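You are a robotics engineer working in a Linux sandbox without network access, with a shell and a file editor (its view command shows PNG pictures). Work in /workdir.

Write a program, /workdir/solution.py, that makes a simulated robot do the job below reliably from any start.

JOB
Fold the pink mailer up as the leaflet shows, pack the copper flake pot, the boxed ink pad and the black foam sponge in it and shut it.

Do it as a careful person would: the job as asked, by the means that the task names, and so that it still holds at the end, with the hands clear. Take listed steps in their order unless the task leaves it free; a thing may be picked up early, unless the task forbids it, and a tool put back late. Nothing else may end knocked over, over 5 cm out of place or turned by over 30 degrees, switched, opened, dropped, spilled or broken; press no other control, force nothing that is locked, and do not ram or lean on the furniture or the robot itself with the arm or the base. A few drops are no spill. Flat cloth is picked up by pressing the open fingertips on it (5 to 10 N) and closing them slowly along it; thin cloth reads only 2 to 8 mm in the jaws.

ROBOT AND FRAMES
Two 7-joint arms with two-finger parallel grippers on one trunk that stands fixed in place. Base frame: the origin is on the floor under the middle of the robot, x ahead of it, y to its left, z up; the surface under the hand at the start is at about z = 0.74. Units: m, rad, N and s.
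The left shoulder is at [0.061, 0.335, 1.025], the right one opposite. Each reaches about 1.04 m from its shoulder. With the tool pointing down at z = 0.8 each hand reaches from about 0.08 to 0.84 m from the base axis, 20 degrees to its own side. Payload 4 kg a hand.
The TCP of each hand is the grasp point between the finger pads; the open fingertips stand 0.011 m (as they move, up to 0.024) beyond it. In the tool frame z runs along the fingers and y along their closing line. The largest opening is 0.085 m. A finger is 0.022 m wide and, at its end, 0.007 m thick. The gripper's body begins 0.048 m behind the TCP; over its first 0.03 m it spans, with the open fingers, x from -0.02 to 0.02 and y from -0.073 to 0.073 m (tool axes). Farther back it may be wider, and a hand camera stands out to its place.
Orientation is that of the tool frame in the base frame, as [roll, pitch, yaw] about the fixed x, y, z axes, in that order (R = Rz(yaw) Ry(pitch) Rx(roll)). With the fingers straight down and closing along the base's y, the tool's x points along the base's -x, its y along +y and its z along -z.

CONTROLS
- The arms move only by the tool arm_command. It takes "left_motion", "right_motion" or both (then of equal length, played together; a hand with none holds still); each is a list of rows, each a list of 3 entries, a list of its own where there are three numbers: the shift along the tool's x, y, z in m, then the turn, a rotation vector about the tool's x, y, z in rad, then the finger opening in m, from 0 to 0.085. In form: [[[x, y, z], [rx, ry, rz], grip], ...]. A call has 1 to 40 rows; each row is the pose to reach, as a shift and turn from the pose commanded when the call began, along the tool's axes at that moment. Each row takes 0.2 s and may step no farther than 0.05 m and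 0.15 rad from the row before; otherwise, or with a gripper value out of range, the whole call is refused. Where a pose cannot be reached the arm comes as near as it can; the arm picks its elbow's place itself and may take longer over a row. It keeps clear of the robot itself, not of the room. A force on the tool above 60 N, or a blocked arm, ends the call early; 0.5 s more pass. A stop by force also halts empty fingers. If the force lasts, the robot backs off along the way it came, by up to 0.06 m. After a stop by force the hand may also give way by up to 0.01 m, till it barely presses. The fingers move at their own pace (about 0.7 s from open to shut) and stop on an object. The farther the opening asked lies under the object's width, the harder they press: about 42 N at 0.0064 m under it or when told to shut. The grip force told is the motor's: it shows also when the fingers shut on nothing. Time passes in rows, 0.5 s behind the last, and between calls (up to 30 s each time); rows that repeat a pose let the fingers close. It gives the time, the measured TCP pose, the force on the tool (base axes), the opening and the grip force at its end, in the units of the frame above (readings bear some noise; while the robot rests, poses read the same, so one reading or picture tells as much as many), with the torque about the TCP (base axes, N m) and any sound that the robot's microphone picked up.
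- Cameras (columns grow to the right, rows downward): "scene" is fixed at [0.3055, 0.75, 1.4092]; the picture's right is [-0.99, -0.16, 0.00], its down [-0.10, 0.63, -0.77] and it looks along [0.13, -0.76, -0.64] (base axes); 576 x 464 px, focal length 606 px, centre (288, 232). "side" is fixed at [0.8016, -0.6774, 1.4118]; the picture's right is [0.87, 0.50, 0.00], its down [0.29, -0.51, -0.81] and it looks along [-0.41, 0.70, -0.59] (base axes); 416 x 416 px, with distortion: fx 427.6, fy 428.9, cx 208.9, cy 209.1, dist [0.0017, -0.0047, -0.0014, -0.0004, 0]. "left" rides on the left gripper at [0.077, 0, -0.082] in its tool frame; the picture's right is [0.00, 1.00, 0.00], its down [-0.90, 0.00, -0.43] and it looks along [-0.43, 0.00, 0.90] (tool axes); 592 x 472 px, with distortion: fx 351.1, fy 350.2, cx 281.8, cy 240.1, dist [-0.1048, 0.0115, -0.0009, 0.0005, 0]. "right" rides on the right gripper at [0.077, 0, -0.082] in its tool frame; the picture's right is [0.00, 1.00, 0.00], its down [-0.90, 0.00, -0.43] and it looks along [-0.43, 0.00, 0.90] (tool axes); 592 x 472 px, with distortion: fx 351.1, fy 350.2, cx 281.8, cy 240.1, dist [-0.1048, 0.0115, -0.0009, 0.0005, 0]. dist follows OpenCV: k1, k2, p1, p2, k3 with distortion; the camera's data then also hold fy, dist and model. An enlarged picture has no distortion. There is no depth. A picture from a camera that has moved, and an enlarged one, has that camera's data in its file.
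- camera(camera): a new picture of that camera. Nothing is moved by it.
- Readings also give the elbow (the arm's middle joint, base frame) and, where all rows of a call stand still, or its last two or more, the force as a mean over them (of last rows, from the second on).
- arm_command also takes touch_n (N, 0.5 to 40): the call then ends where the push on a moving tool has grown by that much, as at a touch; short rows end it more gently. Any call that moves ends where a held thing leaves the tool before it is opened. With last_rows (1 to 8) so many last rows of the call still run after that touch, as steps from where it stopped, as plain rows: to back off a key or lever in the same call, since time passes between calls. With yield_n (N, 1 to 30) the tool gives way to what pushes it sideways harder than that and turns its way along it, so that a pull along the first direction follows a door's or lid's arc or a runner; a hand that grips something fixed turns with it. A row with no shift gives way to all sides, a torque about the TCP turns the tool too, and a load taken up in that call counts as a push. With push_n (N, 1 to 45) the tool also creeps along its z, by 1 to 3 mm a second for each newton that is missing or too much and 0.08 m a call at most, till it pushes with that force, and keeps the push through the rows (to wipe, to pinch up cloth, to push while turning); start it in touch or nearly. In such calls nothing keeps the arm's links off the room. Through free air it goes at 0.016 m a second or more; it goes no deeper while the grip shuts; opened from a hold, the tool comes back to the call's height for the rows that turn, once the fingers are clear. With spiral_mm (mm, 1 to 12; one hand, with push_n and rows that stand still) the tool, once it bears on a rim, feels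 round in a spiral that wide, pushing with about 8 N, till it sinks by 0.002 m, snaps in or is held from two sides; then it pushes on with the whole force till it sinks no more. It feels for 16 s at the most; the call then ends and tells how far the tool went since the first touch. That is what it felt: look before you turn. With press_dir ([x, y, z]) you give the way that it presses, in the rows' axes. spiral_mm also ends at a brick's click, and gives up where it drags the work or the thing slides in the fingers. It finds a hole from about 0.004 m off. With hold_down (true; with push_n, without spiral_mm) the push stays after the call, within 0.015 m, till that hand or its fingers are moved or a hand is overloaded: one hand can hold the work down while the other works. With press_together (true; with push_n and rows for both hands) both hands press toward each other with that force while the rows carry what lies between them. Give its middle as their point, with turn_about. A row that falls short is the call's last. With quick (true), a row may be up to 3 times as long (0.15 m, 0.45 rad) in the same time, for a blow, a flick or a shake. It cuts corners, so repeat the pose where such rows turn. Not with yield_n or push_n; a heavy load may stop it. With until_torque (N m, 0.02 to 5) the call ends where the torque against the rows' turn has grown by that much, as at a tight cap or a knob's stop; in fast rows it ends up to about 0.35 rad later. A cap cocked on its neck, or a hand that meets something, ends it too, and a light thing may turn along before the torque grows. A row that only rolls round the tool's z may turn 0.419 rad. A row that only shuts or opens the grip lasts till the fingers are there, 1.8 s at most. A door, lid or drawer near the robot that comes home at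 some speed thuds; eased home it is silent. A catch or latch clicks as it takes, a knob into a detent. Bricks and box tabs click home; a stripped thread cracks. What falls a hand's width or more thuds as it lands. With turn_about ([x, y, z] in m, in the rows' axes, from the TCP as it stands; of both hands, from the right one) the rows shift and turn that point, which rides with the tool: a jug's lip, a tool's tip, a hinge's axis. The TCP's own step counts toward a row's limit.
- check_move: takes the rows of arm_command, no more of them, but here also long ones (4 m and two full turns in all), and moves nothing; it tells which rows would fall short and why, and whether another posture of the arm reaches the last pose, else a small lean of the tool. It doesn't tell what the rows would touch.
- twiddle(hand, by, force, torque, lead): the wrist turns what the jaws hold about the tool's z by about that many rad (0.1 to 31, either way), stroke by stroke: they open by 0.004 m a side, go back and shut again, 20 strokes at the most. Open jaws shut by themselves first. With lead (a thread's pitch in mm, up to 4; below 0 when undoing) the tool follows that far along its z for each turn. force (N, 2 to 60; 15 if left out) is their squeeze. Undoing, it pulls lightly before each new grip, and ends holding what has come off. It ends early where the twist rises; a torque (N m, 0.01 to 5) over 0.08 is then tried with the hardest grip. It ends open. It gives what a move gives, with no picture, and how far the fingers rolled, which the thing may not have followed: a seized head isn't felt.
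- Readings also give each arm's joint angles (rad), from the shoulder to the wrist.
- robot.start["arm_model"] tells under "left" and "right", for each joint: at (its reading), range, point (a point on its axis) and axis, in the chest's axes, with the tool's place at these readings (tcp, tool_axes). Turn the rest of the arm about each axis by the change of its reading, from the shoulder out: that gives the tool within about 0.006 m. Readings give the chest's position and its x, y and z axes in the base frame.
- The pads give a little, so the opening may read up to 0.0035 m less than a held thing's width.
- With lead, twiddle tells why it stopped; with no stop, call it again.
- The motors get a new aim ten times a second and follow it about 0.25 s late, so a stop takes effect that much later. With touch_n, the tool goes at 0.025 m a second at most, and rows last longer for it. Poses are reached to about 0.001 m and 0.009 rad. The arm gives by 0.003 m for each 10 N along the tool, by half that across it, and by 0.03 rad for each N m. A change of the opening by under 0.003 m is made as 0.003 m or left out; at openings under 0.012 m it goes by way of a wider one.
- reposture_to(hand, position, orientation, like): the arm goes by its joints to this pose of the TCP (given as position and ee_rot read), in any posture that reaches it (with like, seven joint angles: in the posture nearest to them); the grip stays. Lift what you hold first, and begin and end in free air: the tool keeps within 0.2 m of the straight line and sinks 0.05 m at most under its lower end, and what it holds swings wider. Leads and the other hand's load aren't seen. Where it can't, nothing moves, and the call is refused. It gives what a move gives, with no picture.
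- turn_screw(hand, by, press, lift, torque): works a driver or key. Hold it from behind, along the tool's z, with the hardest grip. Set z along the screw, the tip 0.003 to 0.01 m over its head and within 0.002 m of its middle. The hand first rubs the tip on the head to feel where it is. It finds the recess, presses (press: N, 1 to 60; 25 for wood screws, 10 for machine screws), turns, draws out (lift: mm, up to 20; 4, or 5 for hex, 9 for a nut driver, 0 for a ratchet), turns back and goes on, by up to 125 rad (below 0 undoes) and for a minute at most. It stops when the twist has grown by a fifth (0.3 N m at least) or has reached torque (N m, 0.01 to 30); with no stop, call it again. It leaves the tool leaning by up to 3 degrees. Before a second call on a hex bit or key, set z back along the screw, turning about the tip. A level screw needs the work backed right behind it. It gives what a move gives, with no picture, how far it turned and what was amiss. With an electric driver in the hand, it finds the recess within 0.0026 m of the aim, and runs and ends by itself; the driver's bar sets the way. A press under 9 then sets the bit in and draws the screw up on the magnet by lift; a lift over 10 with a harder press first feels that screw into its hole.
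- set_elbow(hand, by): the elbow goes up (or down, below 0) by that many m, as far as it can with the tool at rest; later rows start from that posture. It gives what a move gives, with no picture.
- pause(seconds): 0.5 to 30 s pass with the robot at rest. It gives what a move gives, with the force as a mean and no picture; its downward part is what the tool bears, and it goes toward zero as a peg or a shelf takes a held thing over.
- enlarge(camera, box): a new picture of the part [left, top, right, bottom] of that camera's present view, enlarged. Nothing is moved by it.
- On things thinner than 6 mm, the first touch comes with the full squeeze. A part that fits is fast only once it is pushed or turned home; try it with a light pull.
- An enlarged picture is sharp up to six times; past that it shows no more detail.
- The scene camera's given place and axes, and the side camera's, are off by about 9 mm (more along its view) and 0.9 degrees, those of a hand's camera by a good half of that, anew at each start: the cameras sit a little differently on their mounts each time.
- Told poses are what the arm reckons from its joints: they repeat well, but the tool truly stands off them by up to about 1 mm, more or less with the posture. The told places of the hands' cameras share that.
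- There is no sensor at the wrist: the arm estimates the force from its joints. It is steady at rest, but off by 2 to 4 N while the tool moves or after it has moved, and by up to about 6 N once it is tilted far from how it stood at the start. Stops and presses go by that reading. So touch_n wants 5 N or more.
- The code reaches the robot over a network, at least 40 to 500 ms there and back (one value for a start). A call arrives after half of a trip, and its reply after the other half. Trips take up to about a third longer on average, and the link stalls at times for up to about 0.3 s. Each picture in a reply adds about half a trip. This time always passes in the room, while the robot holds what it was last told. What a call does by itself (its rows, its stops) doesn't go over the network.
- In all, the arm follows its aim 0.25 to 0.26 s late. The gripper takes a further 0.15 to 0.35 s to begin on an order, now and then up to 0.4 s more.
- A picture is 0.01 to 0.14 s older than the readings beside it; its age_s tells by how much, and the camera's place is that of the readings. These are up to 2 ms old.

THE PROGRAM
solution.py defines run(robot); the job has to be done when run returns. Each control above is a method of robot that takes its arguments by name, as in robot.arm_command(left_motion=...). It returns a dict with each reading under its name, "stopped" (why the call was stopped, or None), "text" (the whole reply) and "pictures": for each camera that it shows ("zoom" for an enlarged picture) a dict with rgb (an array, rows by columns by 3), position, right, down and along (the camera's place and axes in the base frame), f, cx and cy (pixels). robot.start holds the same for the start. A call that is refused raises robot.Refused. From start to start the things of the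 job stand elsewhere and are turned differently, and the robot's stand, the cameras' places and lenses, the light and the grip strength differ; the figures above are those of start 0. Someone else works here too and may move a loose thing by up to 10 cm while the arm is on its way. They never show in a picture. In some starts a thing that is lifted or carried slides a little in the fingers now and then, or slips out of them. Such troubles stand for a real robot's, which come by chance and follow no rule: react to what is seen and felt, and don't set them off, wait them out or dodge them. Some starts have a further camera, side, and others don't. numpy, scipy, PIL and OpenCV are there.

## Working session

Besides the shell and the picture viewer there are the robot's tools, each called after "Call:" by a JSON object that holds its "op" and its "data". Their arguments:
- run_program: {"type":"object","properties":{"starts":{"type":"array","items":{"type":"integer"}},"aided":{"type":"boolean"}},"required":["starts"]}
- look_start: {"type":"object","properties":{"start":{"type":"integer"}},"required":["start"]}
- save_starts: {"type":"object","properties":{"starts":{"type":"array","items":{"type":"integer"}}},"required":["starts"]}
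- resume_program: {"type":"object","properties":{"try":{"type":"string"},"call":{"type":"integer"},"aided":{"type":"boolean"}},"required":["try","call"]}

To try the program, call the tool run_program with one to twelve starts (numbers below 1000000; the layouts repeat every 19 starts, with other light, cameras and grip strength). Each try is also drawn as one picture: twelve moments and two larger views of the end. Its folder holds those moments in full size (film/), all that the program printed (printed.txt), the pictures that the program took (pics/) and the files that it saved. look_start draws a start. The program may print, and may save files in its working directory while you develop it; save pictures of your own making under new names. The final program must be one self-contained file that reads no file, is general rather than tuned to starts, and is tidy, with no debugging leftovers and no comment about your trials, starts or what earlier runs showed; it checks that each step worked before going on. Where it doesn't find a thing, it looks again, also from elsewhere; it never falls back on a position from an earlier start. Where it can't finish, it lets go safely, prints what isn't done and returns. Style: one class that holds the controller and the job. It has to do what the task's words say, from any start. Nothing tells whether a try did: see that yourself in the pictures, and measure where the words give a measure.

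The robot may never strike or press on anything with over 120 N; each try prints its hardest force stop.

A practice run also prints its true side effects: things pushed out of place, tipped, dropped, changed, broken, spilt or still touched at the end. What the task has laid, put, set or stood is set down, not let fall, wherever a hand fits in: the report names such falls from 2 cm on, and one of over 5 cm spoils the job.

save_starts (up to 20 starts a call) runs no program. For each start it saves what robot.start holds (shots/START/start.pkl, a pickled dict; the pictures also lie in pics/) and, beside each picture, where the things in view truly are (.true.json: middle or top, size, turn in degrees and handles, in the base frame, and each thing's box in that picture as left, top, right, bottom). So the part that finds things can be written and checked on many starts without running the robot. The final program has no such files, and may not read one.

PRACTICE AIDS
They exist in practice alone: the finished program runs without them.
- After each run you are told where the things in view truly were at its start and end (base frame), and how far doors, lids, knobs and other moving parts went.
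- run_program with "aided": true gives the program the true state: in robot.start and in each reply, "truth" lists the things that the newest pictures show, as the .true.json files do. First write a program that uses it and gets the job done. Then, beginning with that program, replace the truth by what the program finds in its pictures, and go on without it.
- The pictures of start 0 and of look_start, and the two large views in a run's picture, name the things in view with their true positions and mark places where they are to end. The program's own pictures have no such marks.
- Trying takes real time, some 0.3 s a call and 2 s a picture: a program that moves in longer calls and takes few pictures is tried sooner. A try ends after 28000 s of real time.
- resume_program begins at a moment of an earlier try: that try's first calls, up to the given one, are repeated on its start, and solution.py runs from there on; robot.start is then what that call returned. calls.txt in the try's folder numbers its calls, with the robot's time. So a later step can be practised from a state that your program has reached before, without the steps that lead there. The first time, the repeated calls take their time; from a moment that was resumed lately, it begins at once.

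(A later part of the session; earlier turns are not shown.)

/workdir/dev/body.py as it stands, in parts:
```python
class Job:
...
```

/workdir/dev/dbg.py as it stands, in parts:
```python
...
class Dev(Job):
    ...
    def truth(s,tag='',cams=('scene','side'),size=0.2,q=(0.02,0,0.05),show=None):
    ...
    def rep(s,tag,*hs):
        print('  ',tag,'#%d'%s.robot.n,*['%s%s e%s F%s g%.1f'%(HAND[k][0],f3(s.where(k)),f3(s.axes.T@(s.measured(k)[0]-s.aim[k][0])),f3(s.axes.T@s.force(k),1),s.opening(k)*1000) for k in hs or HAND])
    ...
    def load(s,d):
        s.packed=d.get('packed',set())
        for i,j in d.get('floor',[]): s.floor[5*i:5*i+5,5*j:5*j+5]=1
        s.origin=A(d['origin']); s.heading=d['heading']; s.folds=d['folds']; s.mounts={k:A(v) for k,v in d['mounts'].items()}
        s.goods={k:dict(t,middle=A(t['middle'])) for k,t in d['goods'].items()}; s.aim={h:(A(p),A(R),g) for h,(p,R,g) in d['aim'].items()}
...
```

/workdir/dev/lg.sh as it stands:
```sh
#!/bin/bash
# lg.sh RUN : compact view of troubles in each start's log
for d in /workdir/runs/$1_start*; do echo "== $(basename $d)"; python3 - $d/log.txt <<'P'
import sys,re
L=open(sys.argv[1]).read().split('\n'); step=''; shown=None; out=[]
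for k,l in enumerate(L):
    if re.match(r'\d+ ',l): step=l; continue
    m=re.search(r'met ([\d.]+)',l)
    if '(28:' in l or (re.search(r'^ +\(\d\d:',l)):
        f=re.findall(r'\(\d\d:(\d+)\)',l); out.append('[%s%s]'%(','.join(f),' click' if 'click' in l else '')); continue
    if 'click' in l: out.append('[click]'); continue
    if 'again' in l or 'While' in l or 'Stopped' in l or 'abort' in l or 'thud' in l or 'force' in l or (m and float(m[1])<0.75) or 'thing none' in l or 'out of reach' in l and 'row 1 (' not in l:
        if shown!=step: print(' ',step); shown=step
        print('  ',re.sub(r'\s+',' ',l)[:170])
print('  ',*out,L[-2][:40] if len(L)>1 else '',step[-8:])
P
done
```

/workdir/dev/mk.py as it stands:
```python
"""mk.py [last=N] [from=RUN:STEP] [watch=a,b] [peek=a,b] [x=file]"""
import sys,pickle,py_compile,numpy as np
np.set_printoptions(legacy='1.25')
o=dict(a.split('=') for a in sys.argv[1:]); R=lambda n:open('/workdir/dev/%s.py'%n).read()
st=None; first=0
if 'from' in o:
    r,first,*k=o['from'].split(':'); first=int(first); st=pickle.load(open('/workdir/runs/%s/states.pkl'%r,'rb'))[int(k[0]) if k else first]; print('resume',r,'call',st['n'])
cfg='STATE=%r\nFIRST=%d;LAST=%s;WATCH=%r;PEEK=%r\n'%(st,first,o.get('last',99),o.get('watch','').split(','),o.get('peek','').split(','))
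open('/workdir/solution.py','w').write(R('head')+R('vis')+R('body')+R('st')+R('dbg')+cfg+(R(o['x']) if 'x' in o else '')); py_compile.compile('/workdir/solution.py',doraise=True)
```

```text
truly, at the end (base frame, m): pink mailer middle [0.497, 0.003, 0.741], turned -89.0 degrees; copper flake pot middle [0.52, 0.028, 0.759], turned 4.0 degrees; pink mailer inside top [0.501, 0.003, 0.743], turned -89.0 degrees; boxed ink pad middle [0.477, 0.017, 0.754], turned -178.0 degrees; black foam sponge middle [0.522, -0.028, 0.752]; pink mailer left wall top middle [0.496, 0.093, 0.805], turned to 87.8 degrees (shut 90.0, open 0.0); pink mailer right wall top middle [0.499, -0.087, 0.804], turned to 92.4 degrees (shut 90.0, open 0.0); pink mailer left front ear middle [0.464, 0.093, 0.772], turned to 89.5 degrees (shut 90.0, open 0.0); pink mailer left outer wall middle [0.496, 0.097, 0.773], turned to 89.6 degrees (shut 90.0, open 0.0); pink mailer left inner wall middle [0.496, 0.09, 0.774], turned to 91.6 degrees (shut 90.0, open 0.0); pink mailer right outer wall middle [0.499, -0.09, 0.773], turned to 89.6 degrees (shut 90.0, open 0.0); pink mailer left lid wing middle [0.496, 0.083, 0.781], turned to 96.0 degrees (shut 90.0, open 0.0); pink mailer right lid wing middle [0.499, -0.076, 0.781], turned to 95.7 degrees (shut 90.0, open 0.0); pink mailer right inner wall middle [0.499, -0.083, 0.773], turned to 87.0 degrees (shut 90.0, open 0.0); pink mailer lid middle [0.498, 0.003, 0.805], turned to 88.8 degrees (shut 90.0, open 0.0); pink mailer tuck flap middle [0.443, 0.002, 0.777], turned to 90.8 degrees (shut 90.0, open 0.0)
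truly, parts that move: pink mailer left inner wall turns from 90 (shut) to 0 (open) degrees: 0 at the start, 0 to 108.8 on the way, 91.6 at the end; pink mailer left wall top turns from 90 (shut) to 0 (open) degrees: 0 at the start, 0 to 99 on the way, 87.8 at the end; pink mailer right front ear turns from 90 (shut) to 0 (open) degrees: -0 at the start, -33.2 to 172 on the way, 89.5 at the end; pink mailer left outer wall turns from 90 (shut) to 0 (open) degrees: -0 at the start, -0.1 to 90.4 on the way, 89.6 at the end; pink mailer left back ear turns from 90 (shut) to 0 (open) degrees: 0 at the start, -1.3 to 172 on the way, 89.5 at the end; pink mailer front wall turns from 90 (shut) to 0 (open) degrees: 0 at the start, 0 to 149.9 on the way, 89.2 at the end; pink mailer left lid wing turns from 90 (shut) to 0 (open) degrees: 0 at the start, -2.2 to 172 on the way, 96 at the end; pink mailer left front ear turns from 90 (shut) to 0 (open) degrees: -0 at the start, -33.2 to 172 on the way, 89.5 at the end
2 again; The mailer is folded, packed and shut.

start 9: the program ran to its end; ended at 840 s after 362 calls; force stops 0; side effects: none; picture: runs/065_start9/film.png
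truly, at the start (base frame, m): pink mailer middle [0.569, -0.043, 0.741], turned -40.0 degrees; copper flake pot middle [0.433, 0.236, 0.756], turned -45.0 degrees; pink mailer inside top [0.571, -0.04, 0.743], turned -40.0 degrees; boxed ink pad middle [0.468, -0.38, 0.751], turned 83.0 degrees; black foam sponge middle [0.584, -0.318, 0.749]; pink mailer left inner wall middle [0.421, 0.083, 0.741], turned to 0.0 degrees (shut 90.0, open 0.0); pink mailer left wall top middle [0.447, 0.061, 0.741], turned to 0.0 degrees (shut 90.0, open 0.0); pink mailer left outer wall middle [0.473, 0.038, 0.741], turned to -0.0 degrees (shut 90.0, open 0.0); pink mailer left back ear middle [0.537, 0.098, 0.741], turned to 0.0 degrees (shut 90.0, open 0.0); pink mailer left front ear middle [0.425, -0.034, 0.741], turned to -0.0 degrees (shut 90.0, open 0.0); pink mailer right front ear middle [0.6, -0.183, 0.741], turned to -0.0 degrees (shut 90.0, open 0.0); pink mailer front wall middle [0.512, -0.11, 0.741], turned to 0.0 degrees (shut 90.0, open 0.0); pink mailer left lid wing middle [0.601, 0.159, 0.741], turned to 0.0 degrees (shut 90.0, open 0.0); pink mailer back wall middle [0.626, 0.025, 0.741], turned to -0.0 degrees (shut 90.0, open 0.0); pink mailer lid middle [0.681, 0.09, 0.741], turned to -0.0 degrees (shut 90.0, open 0.0); pink mailer right outer wall middle [0.664, -0.124, 0.741], turned to -0.0 degrees (shut 90.0, open 0.0)
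truly, at the end (base frame, m): pink mailer middle [0.497, 0.003, 0.741], turned -90.0 degrees; copper flake pot middle [0.52, 0.027, 0.759], turned -93.0 degrees; pink mailer inside top [0.501, 0.003, 0.743], turned -90.0 degrees; boxed ink pad middle [0.477, 0.017, 0.754], turned -180.0 degrees; pink mailer left wall top middle [0.497, 0.093, 0.805], turned to 83.0 degrees (shut 90.0, open 0.0); pink mailer right wall top middle [0.497, -0.088, 0.805], turned to 90.3 degrees (shut 90.0, open 0.0); pink mailer left front ear middle [0.465, 0.093, 0.772], turned to 89.5 degrees (shut 90.0, open 0.0); pink mailer left outer wall middle [0.497, 0.096, 0.773], turned to 89.6 degrees (shut 90.0, open 0.0); pink mailer right front ear middle [0.465, -0.088, 0.772], turned to 89.5 degrees (shut 90.0, open 0.0); pink mailer right outer wall middle [0.497, -0.091, 0.773], turned to 89.6 degrees (shut 90.0, open 0.0); pink mailer left inner wall middle [0.497, 0.089, 0.774], turned to 96.3 degrees (shut 90.0, open 0.0); pink mailer left lid wing middle [0.497, 0.082, 0.781], turned to 95.9 degrees (shut 90.0, open 0.0); pink mailer right inner wall middle [0.497, -0.084, 0.773], turned to 89.1 degrees (shut 90.0, open 0.0); pink mailer right lid wing middle [0.497, -0.077, 0.78], turned to 95.8 degrees (shut 90.0, open 0.0); pink mailer left back ear middle [0.528, 0.093, 0.771], turned to 89.5 degrees (shut 90.0, open 0.0); pink mailer right back ear middle [0.528, -0.088, 0.771], turned to 89.5 degrees (shut 90.0, open 0.0)
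truly, parts that move: pink mailer left inner wall turns from 90 (shut) to 0 (open) degrees: 0 at the start, 0 to 106.7 on the way, 96.3 at the end; pink mailer left wall top turns from 90 (shut) to 0 (open) degrees: 0 at the start, 0 to 98.2 on the way, 83 at the end; pink mailer left outer wall turns from 90 (shut) to 0 (open) degrees: -0 at the start, -0.1 to 90.4 on the way, 89.6 at the end; pink mailer left back ear turns from 90 (shut) to 0 (open) degrees: 0 at the start, -1.4 to 172 on the way, 89.5 at the end; pink mailer left front ear turns from 90 (shut) to 0 (open) degrees: -0 at the start, -35.1 to 172 on the way, 89.5 at the end; pink mailer right front ear turns from 90 (shut) to 0 (open) degrees: -0 at the start, -35.1 to 172 on the way, 89.5 at the end; pink mailer front wall turns from 90 (shut) to 0 (open) degrees: 0 at the start, 0 to 150.4 on the way, 89.4 at the end; pink mailer left lid wing turns from 90 (shut) to 0 (open) degrees: 0 at the start, -0.9 to 172 on the way, 95.9 at the end
0 again; The mailer is folded, packed and shut.

start 11: the program ran to its end; ended at 901 s after 362 calls; force stops 0; side effects: none; picture: runs/065_start11/film.png
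truly, at the start (base frame, m): pink mailer middle [0.533, 0.044, 0.741], turned -103.0 degrees; copper flake pot middle [0.458, 0.336, 0.756], turned -133.0 degrees; pink mailer inside top [0.537, 0.043, 0.743], turned -103.0 degrees; boxed ink pad middle [0.465, -0.272, 0.751], turned -67.0 degrees; black foam sponge middle [0.561, -0.247, 0.749]; pink mailer right inner wall middle [0.489, -0.146, 0.741], turned to 0.0 degrees (shut 90.0, open 0.0); pink mailer right wall top middle [0.497, -0.112, 0.741], turned to 0.0 degrees (shut 90.0, open 0.0); pink mailer right outer wall middle [0.505, -0.078, 0.741], turned to -0.0 degrees (shut 90.0, open 0.0); pink mailer right back ear middle [0.592, -0.088, 0.741], turned to 0.0 degrees (shut 90.0, open 0.0); pink mailer left front ear middle [0.474, 0.175, 0.741], turned to -0.0 degrees (shut 90.0, open 0.0); pink mailer right front ear middle [0.423, -0.049, 0.741], turned to -0.0 degrees (shut 90.0, open 0.0); pink mailer front wall middle [0.448, 0.063, 0.741], turned to 0.0 degrees (shut 90.0, open 0.0); pink mailer left outer wall middle [0.561, 0.165, 0.741], turned to -0.0 degrees (shut 90.0, open 0.0); pink mailer left wall top middle [0.569, 0.199, 0.741], turned to 0.0 degrees (shut 90.0, open 0.0); pink mailer right lid wing middle [0.68, -0.098, 0.741], turned to 0.0 degrees (shut 90.0, open 0.0); pink mailer left inner wall middle [0.577, 0.233, 0.741], turned to 0.0 degrees (shut 90.0, open 0.0)
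truly, at the end (base frame, m): pink mailer middle [0.497, 0.003, 0.741], turned -90.0 degrees; copper flake pot middle [0.521, 0.027, 0.759], turned -177.0 degrees; pink mailer inside top [0.501, 0.003, 0.743], turned -90.0 degrees; boxed ink pad middle [0.476, 0.016, 0.754], turned 1.0 degrees; black foam sponge middle [0.521, -0.028, 0.752]; pink mailer left wall top middle [0.497, 0.093, 0.805], turned to 88.5 degrees (shut 90.0, open 0.0); pink mailer right wall top middle [0.497, -0.087, 0.805], turned to 89.0 degrees (shut 90.0, open 0.0); pink mailer left front ear middle [0.465, 0.093, 0.772], turned to 89.5 degrees (shut 90.0, open 0.0); pink mailer left outer wall middle [0.497, 0.097, 0.773], turned to 89.6 degrees (shut 90.0, open 0.0); pink mailer right front ear middle [0.466, -0.087, 0.772], turned to 89.5 degrees (shut 90.0, open 0.0); pink mailer right outer wall middle [0.497, -0.09, 0.773], turned to 89.6 degrees (shut 90.0, open 0.0); pink mailer left inner wall middle [0.497, 0.09, 0.774], turned to 90.8 degrees (shut 90.0, open 0.0); pink mailer left lid wing middle [0.497, 0.082, 0.781], turned to 97.5 degrees (shut 90.0, open 0.0); pink mailer right inner wall middle [0.497, -0.083, 0.774], turned to 90.4 degrees (shut 90.0, open 0.0); pink mailer right lid wing middle [0.498, -0.076, 0.781], turned to 96.4 degrees (shut 90.0, open 0.0); pink mailer left back ear middle [0.528, 0.093, 0.771], turned to 89.5 degrees (shut 90.0, open 0.0)
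truly, parts that move: pink mailer right inner wall turns from 90 (shut) to 0 (open) degrees: 0 at the start, 0 to 121.1 on the way, 90.4 at the end; pink mailer right wall top turns from 90 (shut) to 0 (open) degrees: 0 at the start, 0 to 90.3 on the way, 89 at the end; pink mailer right outer wall turns from 90 (shut) to 0 (open) degrees: -0 at the start, -0 to 94.1 on the way, 89.6 at the end; pink mailer right back ear turns from 90 (shut) to 0 (open) degrees: 0 at the start, -0.7 to 172 on the way, 89.5 at the end; pink mailer left front ear turns from 90 (shut) to 0 (open) degrees: -0 at the start, -33.2 to 172 on the way, 89.5 at the end; pink mailer right front ear turns from 90 (shut) to 0 (open) degrees: -0 at the start, -33.2 to 172 on the way, 89.5 at the end; pink mailer front wall turns from 90 (shut) to 0 (open) degrees: 0 at the start, 0 to 149.9 on the way, 89.4 at the end; pink mailer left outer wall turns from 90 (shut) to 0 (open) degrees: -0 at the start, -0.3 to 90.4 on the way, 89.6 at the end
0 again; The mailer is folded, packed and shut.

start 13: the program ran to its end; ended at 821 s after 362 calls; force stops 0; side effects: none; picture: runs/065_start13/film.png
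truly, at the start (base frame, m): pink mailer middle [0.547, -0.021, 0.741], turned -63.0 degrees; copper flake pot middle [0.484, 0.289, 0.756], turned 144.0 degrees; pink mailer inside top [0.55, -0.02, 0.743], turned -63.0 degrees; boxed ink pad middle [0.433, -0.337, 0.751], turned -65.0 degrees; black foam sponge middle [0.526, -0.303, 0.749]; pink mailer left inner wall middle [0.459, 0.152, 0.741], turned to 0.0 degrees (shut 90.0, open 0.0); pink mailer left wall top middle [0.475, 0.122, 0.741], turned to 0.0 degrees (shut 90.0, open 0.0); pink mailer left back ear middle [0.572, 0.12, 0.741], turned to 0.0 degrees (shut 90.0, open 0.0); pink mailer left outer wall middle [0.49, 0.09, 0.741], turned to -0.0 degrees (shut 90.0, open 0.0); pink mailer left lid wing middle [0.656, 0.151, 0.741], turned to 0.0 degrees (shut 90.0, open 0.0); pink mailer left front ear middle [0.418, 0.043, 0.741], turned to -0.0 degrees (shut 90.0, open 0.0); pink mailer back wall middle [0.625, 0.018, 0.741], turned to -0.0 degrees (shut 90.0, open 0.0); pink mailer right front ear middle [0.521, -0.163, 0.741], turned to -0.0 degrees (shut 90.0, open 0.0); pink mailer right inner wall middle [0.634, -0.195, 0.741], turned to 0.0 degrees (shut 90.0, open 0.0); pink mailer right wall top middle [0.618, -0.164, 0.741], turned to 0.0 degrees (shut 90.0, open 0.0); pink mailer lid middle [0.702, 0.057, 0.741], turned to -0.0 degrees (shut 90.0, open 0.0)
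truly, at the end (base frame, m): pink mailer middle [0.496, 0.005, 0.741], turned -90.0 degrees; copper flake pot middle [0.521, 0.028, 0.759], turned 93.0 degrees; pink mailer inside top [0.5, 0.005, 0.743], turned -90.0 degrees; boxed ink pad middle [0.475, 0.017, 0.754], turned 1.0 degrees; black foam sponge middle [0.518, -0.028, 0.752]; pink mailer left wall top middle [0.496, 0.095, 0.805], turned to 89.2 degrees (shut 90.0, open 0.0); pink mailer right wall top middle [0.496, -0.085, 0.805], turned to 90.1 degrees (shut 90.0, open 0.0); pink mailer left front ear middle [0.464, 0.095, 0.772], turned to 89.5 degrees (shut 90.0, open 0.0); pink mailer left outer wall middle [0.496, 0.099, 0.773], turned to 89.6 degrees (shut 90.0, open 0.0); pink mailer right front ear middle [0.465, -0.085, 0.772], turned to 89.5 degrees (shut 90.0, open 0.0); pink mailer left inner wall middle [0.496, 0.091, 0.774], turned to 90.2 degrees (shut 90.0, open 0.0); pink mailer left lid wing middle [0.497, 0.085, 0.78], turned to 95.6 degrees (shut 90.0, open 0.0); pink mailer right outer wall middle [0.496, -0.088, 0.773], turned to 89.6 degrees (shut 90.0, open 0.0); pink mailer left back ear middle [0.527, 0.095, 0.771], turned to 89.5 degrees (shut 90.0, open 0.0); pink mailer right inner wall middle [0.496, -0.081, 0.774], turned to 89.3 degrees (shut 90.0, open 0.0); pink mailer right lid wing middle [0.497, -0.075, 0.78], turned to 95.5 degrees (shut 90.0, open 0.0)
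truly, parts that move: pink mailer left inner wall turns from 90 (shut) to 0 (open) degrees: 0 at the start, 0 to 109.5 on the way, 90.2 at the end; pink mailer left wall top turns from 90 (shut) to 0 (open) degrees: 0 at the start, 0 to 98.4 on the way, 89.2 at the end; pink mailer left back ear turns from 90 (shut) to 0 (open) degrees: 0 at the start, -1.4 to 172 on the way, 89.5 at the end; pink mailer left outer wall turns from 90 (shut) to 0 (open) degrees: -0 at the start, -0.1 to 90.5 on the way, 89.6 at the end; pink mailer left lid wing turns from 90 (shut) to 0 (open) degrees: 0 at the start, -1.1 to 172 on the way, 95.6 at the end; pink mailer left front ear turns from 90 (shut) to 0 (open) degrees: -0 at the start, -35.6 to 172 on the way, 89.5 at the end; pink mailer back wall turns from 90 (shut) to 0 (open) degrees: -0 at the start, -0.5 to 136 on the way, 90.8 at the end; pink mailer right front ear turns from 90 (shut) to 0 (open) degrees: -0 at the start, -35.6 to 172 on the way, 89.5 at the end
0 again; The mailer is folded, packed and shut.

start 16: the program ran to its end; ended at 845 s after 369 calls; force stops 0; side effects: none; picture: runs/065_start16/film.png
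truly, at the start (base frame, m): pink mailer middle [0.541, 0.041, 0.741], turned -110.0 degrees; copper flake pot middle [0.52, 0.337, 0.756], turned 46.0 degrees; pink mailer inside top [0.545, 0.04, 0.743], turned -110.0 degrees; boxed ink pad middle [0.438, -0.241, 0.751], turned -169.0 degrees; black foam sponge middle [0.608, -0.259, 0.749]; pink mailer right inner wall middle [0.475, -0.141, 0.741], turned to 0.0 degrees (shut 90.0, open 0.0); pink mailer right wall top middle [0.487, -0.109, 0.741], turned to 0.0 degrees (shut 90.0, open 0.0); pink mailer right outer wall middle [0.499, -0.076, 0.741], turned to -0.0 degrees (shut 90.0, open 0.0); pink mailer right back ear middle [0.584, -0.096, 0.741], turned to 0.0 degrees (shut 90.0, open 0.0); pink mailer left front ear middle [0.499, 0.179, 0.741], turned to -0.0 degrees (shut 90.0, open 0.0); pink mailer left wall top middle [0.596, 0.191, 0.741], turned to 0.0 degrees (shut 90.0, open 0.0); pink mailer left inner wall middle [0.608, 0.224, 0.741], turned to 0.0 degrees (shut 90.0, open 0.0); pink mailer left outer wall middle [0.584, 0.159, 0.741], turned to -0.0 degrees (shut 90.0, open 0.0); pink mailer right lid wing middle [0.67, -0.117, 0.741], turned to 0.0 degrees (shut 90.0, open 0.0); pink mailer right front ear middle [0.421, -0.037, 0.741], turned to -0.0 degrees (shut 90.0, open 0.0); pink mailer front wall middle [0.459, 0.071, 0.741], turned to 0.0 degrees (shut 90.0, open 0.0)
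truly, at the end (base frame, m): pink mailer middle [0.498, 0.002, 0.741], turned -90.0 degrees; copper flake pot middle [0.521, 0.027, 0.759], turned 3.0 degrees; pink mailer inside top [0.502, 0.002, 0.743], turned -90.0 degrees; boxed ink pad middle [0.477, 0.016, 0.754], turned -89.0 degrees; black foam sponge middle [0.521, -0.029, 0.752]; pink mailer left wall top middle [0.497, 0.092, 0.805], turned to 81.1 degrees (shut 90.0, open 0.0); pink mailer right wall top middle [0.499, -0.088, 0.804], turned to 91.2 degrees (shut 90.0, open 0.0); pink mailer left front ear middle [0.465, 0.092, 0.772], turned to 89.5 degrees (shut 90.0, open 0.0); pink mailer left outer wall middle [0.497, 0.096, 0.773], turned to 89.6 degrees (shut 90.0, open 0.0); pink mailer right front ear middle [0.467, -0.088, 0.772], turned to 89.5 degrees (shut 90.0, open 0.0); pink mailer right outer wall middle [0.499, -0.091, 0.773], turned to 89.6 degrees (shut 90.0, open 0.0); pink mailer left inner wall middle [0.497, 0.089, 0.775], turned to 98.2 degrees (shut 90.0, open 0.0); pink mailer left lid wing middle [0.498, 0.082, 0.781], turned to 95.8 degrees (shut 90.0, open 0.0); pink mailer right inner wall middle [0.499, -0.084, 0.773], turned to 88.1 degrees (shut 90.0, open 0.0); pink mailer right lid wing middle [0.499, -0.077, 0.781], turned to 96.2 degrees (shut 90.0, open 0.0); pink mailer left back ear middle [0.528, 0.093, 0.771], turned to 89.5 degrees (shut 90.0, open 0.0)
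truly, parts that move: pink mailer right inner wall turns from 90 (shut) to 0 (open) degrees: 0 at the start, 0 to 122.9 on the way, 88.1 at the end; pink mailer right wall top turns from 90 (shut) to 0 (open) degrees: 0 at the start, 0 to 92.5 on the way, 91.2 at the end; pink mailer right outer wall turns from 90 (shut) to 0 (open) degrees: -0 at the start, -0 to 94.1 on the way, 89.6 at the end; pink mailer right back ear turns from 90 (shut) to 0 (open) degrees: 0 at the start, -0.4 to 172 on the way, 89.5 at the end; pink mailer left front ear turns from 90 (shut) to 0 (open) degrees: -0 at the start, -33.2 to 172 on the way, 89.5 at the end; pink mailer left wall top turns from 90 (shut) to 0 (open) degrees: 0 at the start, 0 to 99.6 on the way, 81.1 at the end; pink mailer left inner wall turns from 90 (shut) to 0 (open) degrees: 0 at the start, 0 to 107.5 on the way, 98.2 at the end; pink mailer left outer wall turns from 90 (shut) to 0 (open) degrees: -0 at the start, -0.1 to 90.4 on the way, 89.6 at the end
0 again; The mailer is folded, packed and shut.

start 17: the program ran to its end; ended at 996 s after 430 calls; force stops 0; side effects: none; picture: runs/065_start17/film.png
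truly, at the start (base frame, m): pink mailer middle [0.572, -0.017, 0.741], turned -31.0 degrees; copper flake pot middle [0.463, 0.262, 0.756], turned -11.0 degrees; pink mailer inside top [0.575, -0.014, 0.743], turned -31.0 degrees; boxed ink pad middle [0.509, -0.276, 0.751], turned 86.0 degrees; black foam sponge middle [0.573, -0.272, 0.749]; pink mailer left back ear middle [0.518, 0.116, 0.741], turned to 0.0 degrees (shut 90.0, open 0.0); pink mailer left lid wing middle [0.572, 0.187, 0.741], turned to 0.0 degrees (shut 90.0, open 0.0); pink mailer left outer wall middle [0.465, 0.047, 0.741], turned to -0.0 degrees (shut 90.0, open 0.0); pink mailer left wall top middle [0.435, 0.065, 0.741], turned to 0.0 degrees (shut 90.0, open 0.0); pink mailer back wall middle [0.618, 0.059, 0.741], turned to -0.0 degrees (shut 90.0, open 0.0); pink mailer left inner wall middle [0.406, 0.082, 0.741], turned to 0.0 degrees (shut 90.0, open 0.0); pink mailer lid middle [0.662, 0.133, 0.741], turned to -0.0 degrees (shut 90.0, open 0.0); pink mailer right front ear middle [0.627, -0.15, 0.741], turned to -0.0 degrees (shut 90.0, open 0.0); pink mailer tuck flap middle [0.704, 0.204, 0.741], turned to -0.0 degrees (shut 90.0, open 0.0); pink mailer front wall middle [0.528, -0.092, 0.741], turned to 0.0 degrees (shut 90.0, open 0.0); pink mailer left front ear middle [0.429, -0.033, 0.741], turned to -0.0 degrees (shut 90.0, open 0.0)
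truly, at the end (base frame, m): pink mailer middle [0.499, 0.005, 0.741], turned -89.0 degrees; boxed ink pad middle [0.479, 0.019, 0.754], turned -179.0 degrees; black foam sponge middle [0.525, -0.025, 0.752]; pink mailer left lid wing middle [0.496, 0.085, 0.819], turned to 95.5 degrees (shut 90.0, open 0.0); pink mailer left wall top middle [0.498, 0.095, 0.805], turned to 88.9 degrees (shut 90.0, open 0.0); pink mailer right lid wing middle [0.497, -0.075, 0.819], turned to 95.7 degrees (shut 90.0, open 0.0); pink mailer right wall top middle [0.5, -0.085, 0.804], turned to 92.2 degrees (shut 90.0, open 0.0); pink mailer left outer wall middle [0.498, 0.099, 0.773], turned to 89.6 degrees (shut 90.0, open 0.0); pink mailer right outer wall middle [0.5, -0.089, 0.773], turned to 89.6 degrees (shut 90.0, open 0.0); pink mailer tuck flap middle [0.439, 0.004, 0.866], turned to 44.5 degrees (shut 90.0, open 0.0); pink mailer lid middle [0.511, 0.005, 0.837], turned to 52.2 degrees (shut 90.0, open 0.0); pink mailer front wall middle [0.443, 0.004, 0.773], turned to 89.8 degrees (shut 90.0, open 0.0)
truly, parts that move: pink mailer left back ear turns from 90 (shut) to 0 (open) degrees: 0 at the start, -1.4 to 172 on the way, 89.5 at the end; pink mailer left lid wing turns from 90 (shut) to 0 (open) degrees: 0 at the start, -0.7 to 172 on the way, 95.5 at the end; pink mailer left outer wall turns from 90 (shut) to 0 (open) degrees: -0 at the start, -0.3 to 90.4 on the way, 89.6 at the end; pink mailer left wall top turns from 90 (shut) to 0 (open) degrees: 0 at the start, 0 to 98.3 on the way, 88.9 at the end; pink mailer back wall turns from 90 (shut) to 0 (open) degrees: -0 at the start, -0.3 to 136.2 on the way, 91.1 at the end; pink mailer left inner wall turns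 from 90 (shut) to 0 (open) degrees: 0 at the start, 0 to 107.6 on the way, 90.4 at the end; pink mailer lid turns from 90 (shut) to 0 (open) degrees: -0 at the start, -3.2 to 86.2 on the way, 52.2 at the end; pink mailer right front ear turns from 90 (shut) to 0 (open) degrees: -0 at the start, -35.6 to 172 on the way, 89.5 at the end
4 again; Stopped: could not shut the lid. Not done: shut the lid

start 18: the program ran to its end; ended at 843 s after 365 calls; force stops 0; side effects: none; picture: runs/065_start18/film.png
truly, at the start (base frame, m): pink mailer middle [0.542, 0.072, 0.741], turned -30.0 degrees; copper flake pot middle [0.409, 0.39, 0.756], turned -69.0 degrees; pink mailer inside top [0.544, 0.075, 0.743], turned -30.0 degrees; boxed ink pad middle [0.438, -0.222, 0.751], turned -151.0 degrees; black foam sponge middle [0.565, -0.289, 0.749]; pink mailer left back ear middle [0.486, 0.204, 0.741], turned to 0.0 degrees (shut 90.0, open 0.0); pink mailer left lid wing middle [0.538, 0.276, 0.741], turned to 0.0 degrees (shut 90.0, open 0.0); pink mailer right front ear middle [0.598, -0.061, 0.741], turned to -0.0 degrees (shut 90.0, open 0.0); pink mailer front wall middle [0.498, -0.004, 0.741], turned to 0.0 degrees (shut 90.0, open 0.0); pink mailer left wall top middle [0.403, 0.152, 0.741], turned to 0.0 degrees (shut 90.0, open 0.0); pink mailer left outer wall middle [0.433, 0.134, 0.741], turned to -0.0 degrees (shut 90.0, open 0.0); pink mailer left inner wall middle [0.374, 0.169, 0.741], turned to 0.0 degrees (shut 90.0, open 0.0); pink mailer lid middle [0.629, 0.223, 0.741], turned to -0.0 degrees (shut 90.0, open 0.0); pink mailer back wall middle [0.586, 0.148, 0.741], turned to -0.0 degrees (shut 90.0, open 0.0);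 pink mailer right outer wall middle [0.65, 0.009, 0.741], turned to -0.0 degrees (shut 90.0, open 0.0); pink mailer tuck flap middle [0.671, 0.294, 0.741], turned to -0.0 degrees (shut 90.0, open 0.0)
truly, at the end (base frame, m): pink mailer middle [0.497, 0.004, 0.741], turned -90.0 degrees; copper flake pot middle [0.523, 0.027, 0.759], turned -86.0 degrees; pink mailer inside top [0.501, 0.004, 0.743], turned -90.0 degrees; boxed ink pad middle [0.477, 0.018, 0.754], turned -89.0 degrees; black foam sponge middle [0.519, -0.028, 0.752]; pink mailer left wall top middle [0.498, 0.094, 0.805], turned to 88.9 degrees (shut 90.0, open 0.0); pink mailer right wall top middle [0.497, -0.086, 0.804], turned to 91.1 degrees (shut 90.0, open 0.0); pink mailer left front ear middle [0.466, 0.094, 0.772], turned to 89.5 degrees (shut 90.0, open 0.0); pink mailer left outer wall middle [0.498, 0.097, 0.773], turned to 89.6 degrees (shut 90.0, open 0.0); pink mailer right front ear middle [0.465, -0.086, 0.772], turned to 89.5 degrees (shut 90.0, open 0.0); pink mailer right outer wall middle [0.497, -0.09, 0.773], turned to 89.6 degrees (shut 90.0, open 0.0); pink mailer left inner wall middle [0.498, 0.09, 0.774], turned to 90.4 degrees (shut 90.0, open 0.0); pink mailer left lid wing middle [0.499, 0.084, 0.781], turned to 95.5 degrees (shut 90.0, open 0.0); pink mailer right inner wall middle [0.497, -0.083, 0.773], turned to 88.2 degrees (shut 90.0, open 0.0); pink mailer right lid wing middle [0.498, -0.076, 0.781], turned to 96.1 degrees (shut 90.0, open 0.0); pink mailer left back ear middle [0.529, 0.094, 0.771], turned to 89.5 degrees (shut 90.0, open 0.0)
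truly, parts that move: pink mailer left back ear turns from 90 (shut) to 0 (open) degrees: 0 at the start, -1.4 to 172 on the way, 89.5 at the end; pink mailer left lid wing turns from 90 (shut) to 0 (open) degrees: 0 at the start, -0.7 to 172 on the way, 95.5 at the end; pink mailer right front ear turns from 90 (shut) to 0 (open) degrees: -0 at the start, -35.4 to 172 on the way, 89.5 at the end; pink mailer front wall turns from 90 (shut) to 0 (open) degrees: 0 at the start, 0 to 150.4 on the way, 89.5 at the end; pink mailer left wall top turns from 90 (shut) to 0 (open) degrees: 0 at the start, 0 to 98.8 on the way, 88.9 at the end; pink mailer left outer wall turns from 90 (shut) to 0 (open) degrees: -0 at the start, -0.1 to 90.4 on the way, 89.6 at the end; pink mailer left inner wall turns from 90 (shut) to 0 (open) degrees: 0 at the start, 0 to 109.3 on the way, 90.4 at the end; pink mailer lid turns from 90 (shut) to 0 (open) degrees: -0 at the start, -3.8 to 89.9 on the way, 89.9 at the end
0 again; The mailer is folded, packed and shut.
```

```bash
cd /workdir && cp dev/st.py dev/st_065.py && cp dev/body.py dev/body_065.py && dev/lg.sh 065 | sed -E 's/ (Lbe|Lfe|Rbe|Rfe|Li|Lo|Lt|Ri|Ro|Rt)=-?[0-9\/]+//g' | cut -c1-150; grep -h -E "lid75|home" runs/065_start{2,4,17,1,5,6}/log.txt | cut -c1-110 | awk 'NR<=2||(NR>=9&&NR<=10)||(NR>=17&&NR<=18)||NR>24'
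```

```text
== 065_start0
  2 raise the front wall #76 t=137
    >> 96 left hand out of reach, approached as far as the arm can: row 10 (row 10: joint 6, 7 at its end (1 is at the shoulder); short by 0
    #100 abort ('[1 0 2]', -1, 0)
    #102 abort ('[1 0 2]', -1, 0)
    >> 103 left hand out of reach, approached as far as the arm can: row 2 (row 2: joint 6, 7 at its end (1 is at the shoulder); short by 0.0
   Stopped: out of reach, approached as far as the arm can: row 1 (row 1: joint 6, 7 at its end (1 is at the shoulder); short by 0.025 m and 0.035 rad
   Stopped: out of reach, approached as far 76 t=137
== 065_start1
   [27,35,41,49,52,53 click] [53] [click] [25] The mailer is folded, packed and shut. 54 t=772
== 065_start11
   [27,36 click] [43] [click] [27] The mailer is folded, packed and shut. 46 t=850
== 065_start13
   [26,34 click] [41] [click] [27] The mailer is folded, packed and shut. 45 t=775
== 065_start16
   [30,33,42,48,53,53 click] [53,55] [click] [26] The mailer is folded, packed and shut. 53 t=799
== 065_start17
  17 shut the lid #345 t=793
    #364 again F=90 Lw=96 Rw=96 lid=48 tuck=44 ('[-0 -1 1]', 0, 0)
    #383 again F=90 Lw=96 Rw=96 lid=51 tuck=44 ('[1 -2 1]', 1, 0)
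    #402 again F=90 Lw=96 Rw=96 lid=52 tuck=46 ('[0 -0 1]', 0, 0)
    #421 again F=90 Lw=96 Rw=96 lid=52 tuck=44 ('[-1 -1 1]', 0, 0)
    #424 abort F=90 Lw=96 Rw=96 lid=52 tuck=44 ('[-1 -1 1]', 0, 0)
    #426 abort F=90 Lw=96 Rw=96 lid=52 tuck=44 ('[-1 -1 1]', 0, 0)
   Stopped: could not shut the lid. Not done: shut the lid
   [27,34 click] [43] [click] [26] Stopped: could not shut the lid. Not don 45 t=793
== 065_start18
   [26,34 click] [42,50] [click] [27] The mailer is folded, packed and shut. 48 t=794
== 065_start2
  14 pack the boxed ink pad #294 t=608
    >> 303 stopped in row 2 (right hand): the force on the tool changed by as much as was asked; the commanded pose now lies on the row's lin
   While trying to pack the boxed ink pad: something is in the way below
    #322 again ('[-1 1 1]', 0, 0)
    >> 331 stopped in row 2 (right hand): the force on the tool changed by as much as was asked; the commanded pose now lies on the row's lin
   While trying to pack the boxed ink pad: something is in the way below
    #350 again ('[-1 0 1]', 0, 0)
  17 shut the lid #403 t=822
    #422 again F=90 Lw=95 Rw=95 lid=48 tuck=44 ('[1 1 1]', 0, 0)
    #441 again F=90 Lw=95 Rw=95 lid=50 tuck=44 ('[2 1 1]', 0, 0)
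    #460 again F=90 Lw=95 Rw=95 lid=51 tuck=43 ('[0 1 1]', 0, 0)
    #479 again F=90 Lw=95 Rw=95 lid=52 tuck=44 ('[1 1 1]', 0, 0)
    #482 abort F=90 Lw=95 Rw=95 lid=52 tuck=44 ('[1 1 1]', 0, 0)
    #484 abort F=90 Lw=95 Rw=95 lid=52 tuck=44 ('[1 1 1]', 0, 0)
   Stopped: could not shut the lid. Not done: shut the lid
   [28,34,44,48 click] [53,52] [click] [26] Stopped: could not shut the lid. Not don 03 t=822
== 065_start4
  2 raise the front wall #75 t=148
    >> 87 left hand out of reach, approached as far as the arm can: row 5 (row 5: the arm would meet the other arm; short by 0.009 m and 0.0
  17 shut the lid #348 t=856
    #367 again F=90 Lw=96 Rw=97 lid=48 tuck=42 ('[0 -0 1]', 0, 0)
    #386 again F=90 Lw=96 Rw=97 lid=50 tuck=45 ('[2 -0 1]', 0, 0)
    #405 again F=90 Lw=96 Rw=97 lid=52 tuck=44 ('[1 -1 1]', 0, 0)
    #425 again F=90 Lw=96 Rw=97 lid=52 tuck=45 ('[0 0 1]', 0, 0)
    #428 abort F=90 Lw=96 Rw=97 lid=52 tuck=45 ('[0 0 1]', 0, 0)
    #430 abort F=90 Lw=96 Rw=97 lid=52 tuck=45 ('[0 0 1]', 0, 0)
   Stopped: could not shut the lid. Not done: shut the lid
   [26 click] [33,42] [click] [26] Stopped: could not shut the lid. Not don 48 t=856
== 065_start5
   [27,34,43,49 click] [53,55] [click] [26] The mailer is folded, packed and shut. 53 t=761
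== 065_start6
  2 raise the front wall #75 t=129
   While trying to raise the front wall: the front wall's edge did not lift
    #103 again F=4 ('[-0 -1 2]', 0, 0)
  12 pack the copper flake pot #288 t=615
   While trying to pack the copper flake pot: stopped in row 7 (left hand): the held thing left the tool; the commanded pose is now the measured one
    #311 again ('[-1 -1 1]', 0, 0)
   [28,35 click] [43] [49] [click] [26] The mailer is folded, packed and shut. 06 t=868
== 065_start9
   [27,33 click] [41,47] [click] [26] The mailer is folded, packed and shut. 45 t=792
   lid75 #410 l[-31 30 82] e[-2 0 0] F[-2 -1 5] g41.6 r[1 -97 62] e[4 1 20] F[-5 -4 34] g79.2
   home #411 l[-48 30 68] e[1 -0 4] F[1 0 10] g61.7 r[1 -97 62] e[4 1 20] F[-5 -4 34] g79.2
   lid75 #355 l[-32 30 82] e[-2 0 1] F[-2 1 0] g41.2 r[2 -97 62] e[5 2 19] F[-2 -1 34] g78.4
   home #356 l[-48 30 68] e[1 0 4] F[1 5 7] g61.2 r[2 -97 62] e[5 2 19] F[-1 -2 34] g78.4
   lid75 #352 l[-31 31 83] e[-1 1 1] F[-4 2 3] g42.0 r[0 -98 62] e[3 1 18] F[-5 -1 31] g79.2
   home #353 l[-47 30 69] e[3 0 5] F[-0 2 9] g60.8 r[0 -98 61] e[3 1 18] F[-5 -1 31] g79.2
   lid75 #361 l[-30 30 84] e[-1 -0 2] F[4 -1 2] g41.6 r[-0 -98 62] e[3 1 19] F[-7 -5 33] g78.5
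   home #362 l[-50 30 66] e[-1 -0 2] F[1 1 3] g60.8 r[-0 -98 62] e[3 1 19] F[-7 -5 33] g78.5
   lid75 #360 l[-30 30 84] e[-1 1 2] F[0 -1 0] g41.5 r[-1 -97 62] e[2 2 20] F[-6 -1 36] g79.9
   home #361 l[-51 30 65] e[-1 0 1] F[-0 -1 2] g60.7 r[-1 -97 62] e[2 2 20] F[-6 -1 36] g79.9
   lid75 #413 l[-29 31 85] e[0 1 3] F[1 -0 4] g41.3 r[-2 -97 60] e[1 1 19] F[-6 -4 33] g81.9
   home #414 l[-50 31 66] e[-1 1 2] F[3 -2 2] g60.8 r[-2 -97 60] e[1 1 19] F[-6 -4 33] g81.9
```

```bash
cd /workdir && sed -n '/^2 raise/,$p' runs/065_start0/log.txt | cut -c1-200 | head -8; sed -n '/^12 pack/,/^15 /p' runs/065_start2/log.txt | grep -v locate | cut -c1-150; sed -n '/^12 pack/,/^13 /p' runs/065_start6/log.txt | grep -v locate| cut -c1-150
cat > dev/x8.py <<'E'
_go=Job.go
def go(self,s,*stops,**o):
    if o.get('pace')==0.06 and len(stops)>5:
        self.rep('start'); self.truth('start')
        for k,p in enumerate(stops):
            _go(self,s,p,**o); self.rep('st%d'%k,s); self.truth('st%d'%k,show='side' if k>=2 else None,size=0.13,q=(0,0,0.08))
        raise SystemExit
    return _go(self,s,*stops,**o)
Dev.go=go
E
python3 dev/mk.py from=065_start17:17 x=x8; python3 -c "
import pickle;P=pickle.load(open('runs/065_start17/pics.pkl','rb'));print('ok')"; ls runs/065_start17/pics | head -5
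```

```text
2 raise the front wall #76 t=137
   plan #77 1 0.035 0
   preload #84 l[-121 37 0] e[-9 2 2] F[-17 2 9] g0.0
   locate #88 met 0.83 at[393 -21] -21 err[-0.3 0.2] 0.1 F=8
   pushed #91 l[-32 35 46] e[-1 1 1] F[-2 -1 3] g0.0
   >> 93 stopped in row 5 (right hand): the held thing left the tool
   >> 96 left hand out of reach, approached as far as the arm can: row 10 (row 10: joint 6, 7 at its end (1 is at the shoulder); short by 0
   >> 97 left hand out of reach, approached as far as the arm can: row 1 (row 1: joint 6, 7 at its end (1 is at the shoulder); short by 0.0
12 pack the copper flake pot #258 t=534
   contents 912.0 ('coppe', '[15 24 19]') ('boxed', '[8 -439 11]') ('black', '[126 -419 9]')
13 pack the black foam sponge #276 t=570
   contents 1958.0 ('coppe', '[15 24 19]') ('boxed', '[7 -439 11]') ('black', '[22 -30 12]')
14 pack the boxed ink pad #294 t=608
   >> 303 stopped in row 2 (right hand): the force on the tool changed by as much as was asked; the commanded pose now lies on the row's lin
While trying to pack the boxed ink pad: something is in the way below
   contents 1968.0 ('coppe', '[16 26 19]') ('boxed', '[5 -440 11]') ('black', '[22 -30 12]')
  #322 again Lbe=90 Lfe=90 Li=93 Lo=90 Lt=86 Rbe=90 Rfe=90 Ri=88 Ro=90 Rt=91 ('[-1 1 1]', 0, 0)
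   >> 331 stopped in row 2 (right hand): the force on the tool changed by as much as was asked; the commanded pose now lies on the row's lin
While trying to pack the boxed ink pad: something is in the way below
   contents 1970.0 ('coppe', '[20 27 19]') ('boxed', '[6 -442 11]') ('black', '[22 -31 12]')
  #350 again Lbe=90 Lfe=90 Li=93 Lo=90 Lt=86 Rfe=90 Ri=88 Ro=90 Rt=91 ('[-1 0 1]', 0, 0)
   contents 3321.0 ('coppe', '[20 28 19]') ('boxed', '[-18 16 14]') ('black', '[22 -30 12]')
15 fold the tuck flap and the right wing #368 t=736
12 pack the copper flake pot #288 t=615
   >> 295 stopped in row 7 (left hand): the held thing left the tool
While trying to pack the copper flake pot: stopped in row 7 (left hand): the held thing left the tool; the commanded pose is now the measured one
   contents 0.0 ('coppe', '[16 394 16]') ('boxed', '[-36 -462 11]') ('black', '[84 -503 9]')
  #311 again Lbe=90 Lfe=90 Li=92 Lo=90 Lt=88 Rbe=90 Rfe=90 Ri=87 Ro=90 Rt=92 ('[-1 -1 1]', 0, 0)
   contents 869.0 ('coppe', '[25 24 19]') ('boxed', '[-36 -462 11]') ('black', '[84 -503 9]')
13 pack the black foam sponge #333 t=691
resume 065_start17 call 345
ok
000_left.json
000_left.png
000_right.json
000_right.png
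000_scene.json
```

Call:
{"op": "resume_program", "data": {"try": "065_start17", "call": 345, "aided": true}}

```text
start 17: the program ran to its end; ended at 837 s after 42 calls; force stops 0; side effects: order box lid is still touched; order box flap is still touched; order box right side is still touched; order box right roll is still touched; picture: runs/066_start17/film.png
truly, at the start (base frame, m): pink mailer middle [0.572, -0.017, 0.741], turned -31.0 degrees; copper flake pot middle [0.463, 0.262, 0.756], turned -11.0 degrees; pink mailer inside top [0.575, -0.014, 0.743], turned -31.0 degrees; boxed ink pad middle [0.509, -0.276, 0.751], turned 86.0 degrees; black foam sponge middle [0.573, -0.272, 0.749]; pink mailer left back ear middle [0.518, 0.116, 0.741], turned to 0.0 degrees (shut 90.0, open 0.0); pink mailer left lid wing middle [0.572, 0.187, 0.741], turned to 0.0 degrees (shut 90.0, open 0.0); pink mailer left outer wall middle [0.465, 0.047, 0.741], turned to -0.0 degrees (shut 90.0, open 0.0); pink mailer left wall top middle [0.435, 0.065, 0.741], turned to 0.0 degrees (shut 90.0, open 0.0); pink mailer back wall middle [0.618, 0.059, 0.741], turned to -0.0 degrees (shut 90.0, open 0.0); pink mailer left inner wall middle [0.406, 0.082, 0.741], turned to 0.0 degrees (shut 90.0, open 0.0); pink mailer lid middle [0.662, 0.133, 0.741], turned to -0.0 degrees (shut 90.0, open 0.0); pink mailer right front ear middle [0.627, -0.15, 0.741], turned to -0.0 degrees (shut 90.0, open 0.0); pink mailer tuck flap middle [0.704, 0.204, 0.741], turned to -0.0 degrees (shut 90.0, open 0.0); pink mailer front wall middle [0.528, -0.092, 0.741], turned to 0.0 degrees (shut 90.0, open 0.0); pink mailer left front ear middle [0.429, -0.033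, 0.741], turned to -0.0 degrees (shut 90.0, open 0.0)
truly, at the end (base frame, m): pink mailer middle [0.497, 0.003, 0.741], turned -90.0 degrees; copper flake pot middle [0.52, 0.028, 0.759], turned -86.0 degrees; pink mailer inside top [0.501, 0.004, 0.743], turned -90.0 degrees; boxed ink pad middle [0.478, 0.017, 0.754], turned -179.0 degrees; pink mailer right wall top middle [0.497, -0.086, 0.804], turned to 92.2 degrees (shut 90.0, open 0.0); pink mailer right lid wing middle [0.493, -0.076, 0.802], turned to 95.7 degrees (shut 90.0, open 0.0); pink mailer right outer wall middle [0.497, -0.09, 0.773], turned to 90.4 degrees (shut 90.0, open 0.0); pink mailer right inner wall middle [0.497, -0.082, 0.773], turned to 87.1 degrees (shut 90.0, open 0.0); pink mailer tuck flap middle [0.446, 0.003, 0.814], turned to 103.1 degrees (shut 90.0, open 0.0); pink mailer right front ear middle [0.465, -0.087, 0.772], turned to 90.0 degrees (shut 90.0, open 0.0); pink mailer lid middle [0.501, 0.004, 0.823], turned to 69.5 degrees (shut 90.0, open 0.0); pink mailer right back ear middle [0.528, -0.086, 0.771], turned to 90.3 degrees (shut 90.0, open 0.0); pink mailer left lid wing middle [0.492, 0.083, 0.802], turned to 95.5 degrees (shut 90.0, open 0.0); pink mailer left wall top middle [0.496, 0.094, 0.805], turned to 89.0 degrees (shut 90.0, open 0.0); pink mailer front wall middle [0.44, 0.003, 0.773], turned to 89.5 degrees (shut 90.0, open 0.0); pink mailer left front ear middle [0.464, 0.093, 0.772], turned to 89.5 degrees (shut 90.0, open 0.0)
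truly, parts that move: pink mailer left back ear turns from 90 (shut) to 0 (open) degrees: 0 at the start, -1.4 to 172 on the way, 89.5 at the end; pink mailer left lid wing turns from 90 (shut) to 0 (open) degrees: 0 at the start, -0.7 to 172 on the way, 95.5 at the end; pink mailer left outer wall turns from 90 (shut) to 0 (open) degrees: -0 at the start, -0.3 to 90.4 on the way, 89.6 at the end; pink mailer left wall top turns from 90 (shut) to 0 (open) degrees: 0 at the start, 0 to 98.3 on the way, 89 at the end; pink mailer back wall turns from 90 (shut) to 0 (open) degrees: -0 at the start, -0.3 to 136.2 on the way, 91.2 at the end; pink mailer left inner wall turns from 90 (shut) to 0 (open) degrees: 0 at the start, 0 to 107.6 on the way, 90.4 at the end; pink mailer lid turns from 90 (shut) to 0 (open) degrees: -0 at the start, -3.2 to 69.5 on the way, 69.5 at the end; pink mailer right front ear turns from 90 (shut) to 0 (open) degrees: -0 at the start, -35.6 to 172 on the way, 90 at the end
0 again;   #387 st8 F=90 Lt=89 Lw=96 Rbe=90 Rfe=90 Ri=87 Ro=90 Rt=92 Rw=96 lid=
```

```bash
cd /workdir && sed -E 's/ (Lbe|Lfe|Rbe|Rfe|Li|Lo|Lt|Ri|Ro|Rt)=-?[0-9\/]+//g' runs/066_start17/log.txt | cut -c1-130
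```

```text
17 shut the lid #345 t=793
   start #351 l[90 31 188] e[-0 0 1] F[-1 2 1] g36.0 r[-0 -99 62] e[3 0 21] F[-5 -4 36] g79.6
  #353 start B=90 F=90 Lw=96 Rw=96 tuck=49 ('[1 0 1]', 0, 0)
   st0 #354 l[63 31 186] e[1 1 1] F[0 -0 -0] g36.0
  #356 st0 B=90 F=90 Lw=96 Rw=96 lid=2 tuck=49 ('[1 0 1]', 0, 0)
   st1 #357 l[30 30 177] e[0 0 1] F[1 -0 1] g36.4
  #359 st1 B=91 F=90 Lw=96 Rw=96 lid=13 tuck=55 ('[1 0 1]', 0, 0)
   st2 #360 l[0 31 153] e[1 1 2] F[1 1 2] g43.6
  #363 st2 F=90 Lw=96 Rw=96 lid=28 tuck=66 ('[1 0 1]', 0, 0)
   st3 #364 l[-14 30 129] e[-0 0 1] F[-2 1 2] g47.6
  #367 st3 F=90 Lw=96 Rw=96 lid=41 tuck=84 ('[1 0 1]', 0, 0)
   st4 #368 l[-16 30 115] e[-2 0 2] F[-4 3 4] g45.2
  #371 st4 F=90 Lw=96 Rw=96 lid=48 tuck=103 ('[1 0 1]', 0, 0)
   st5 #372 l[-17 30 107] e[-1 0 1] F[-4 1 4] g41.6
  #375 st5 F=90 Lw=96 Rw=96 lid=54 tuck=114 ('[1 0 1]', 0, 0)
   st6 #376 l[-22 30 92] e[-1 1 2] F[-4 1 4] g42.0
  #379 st6 F=90 Lw=96 Rw=96 lid=59 tuck=114 ('[2 0 1]', 0, 0)
   st7 #380 l[-26 31 88] e[0 1 2] F[-2 0 4] g42.4
  #383 st7 F=90 Lw=96 Rw=96 lid=64 tuck=107 ('[2 0 1]', 0, 0)
   st8 #384 l[-28 30 85] e[1 0 4] F[-1 2 4] g41.2
  #387 st8 F=90 Lw=96 Rw=96 lid=70 tuck=103 ('[2 0 1]', 0, 0)
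```

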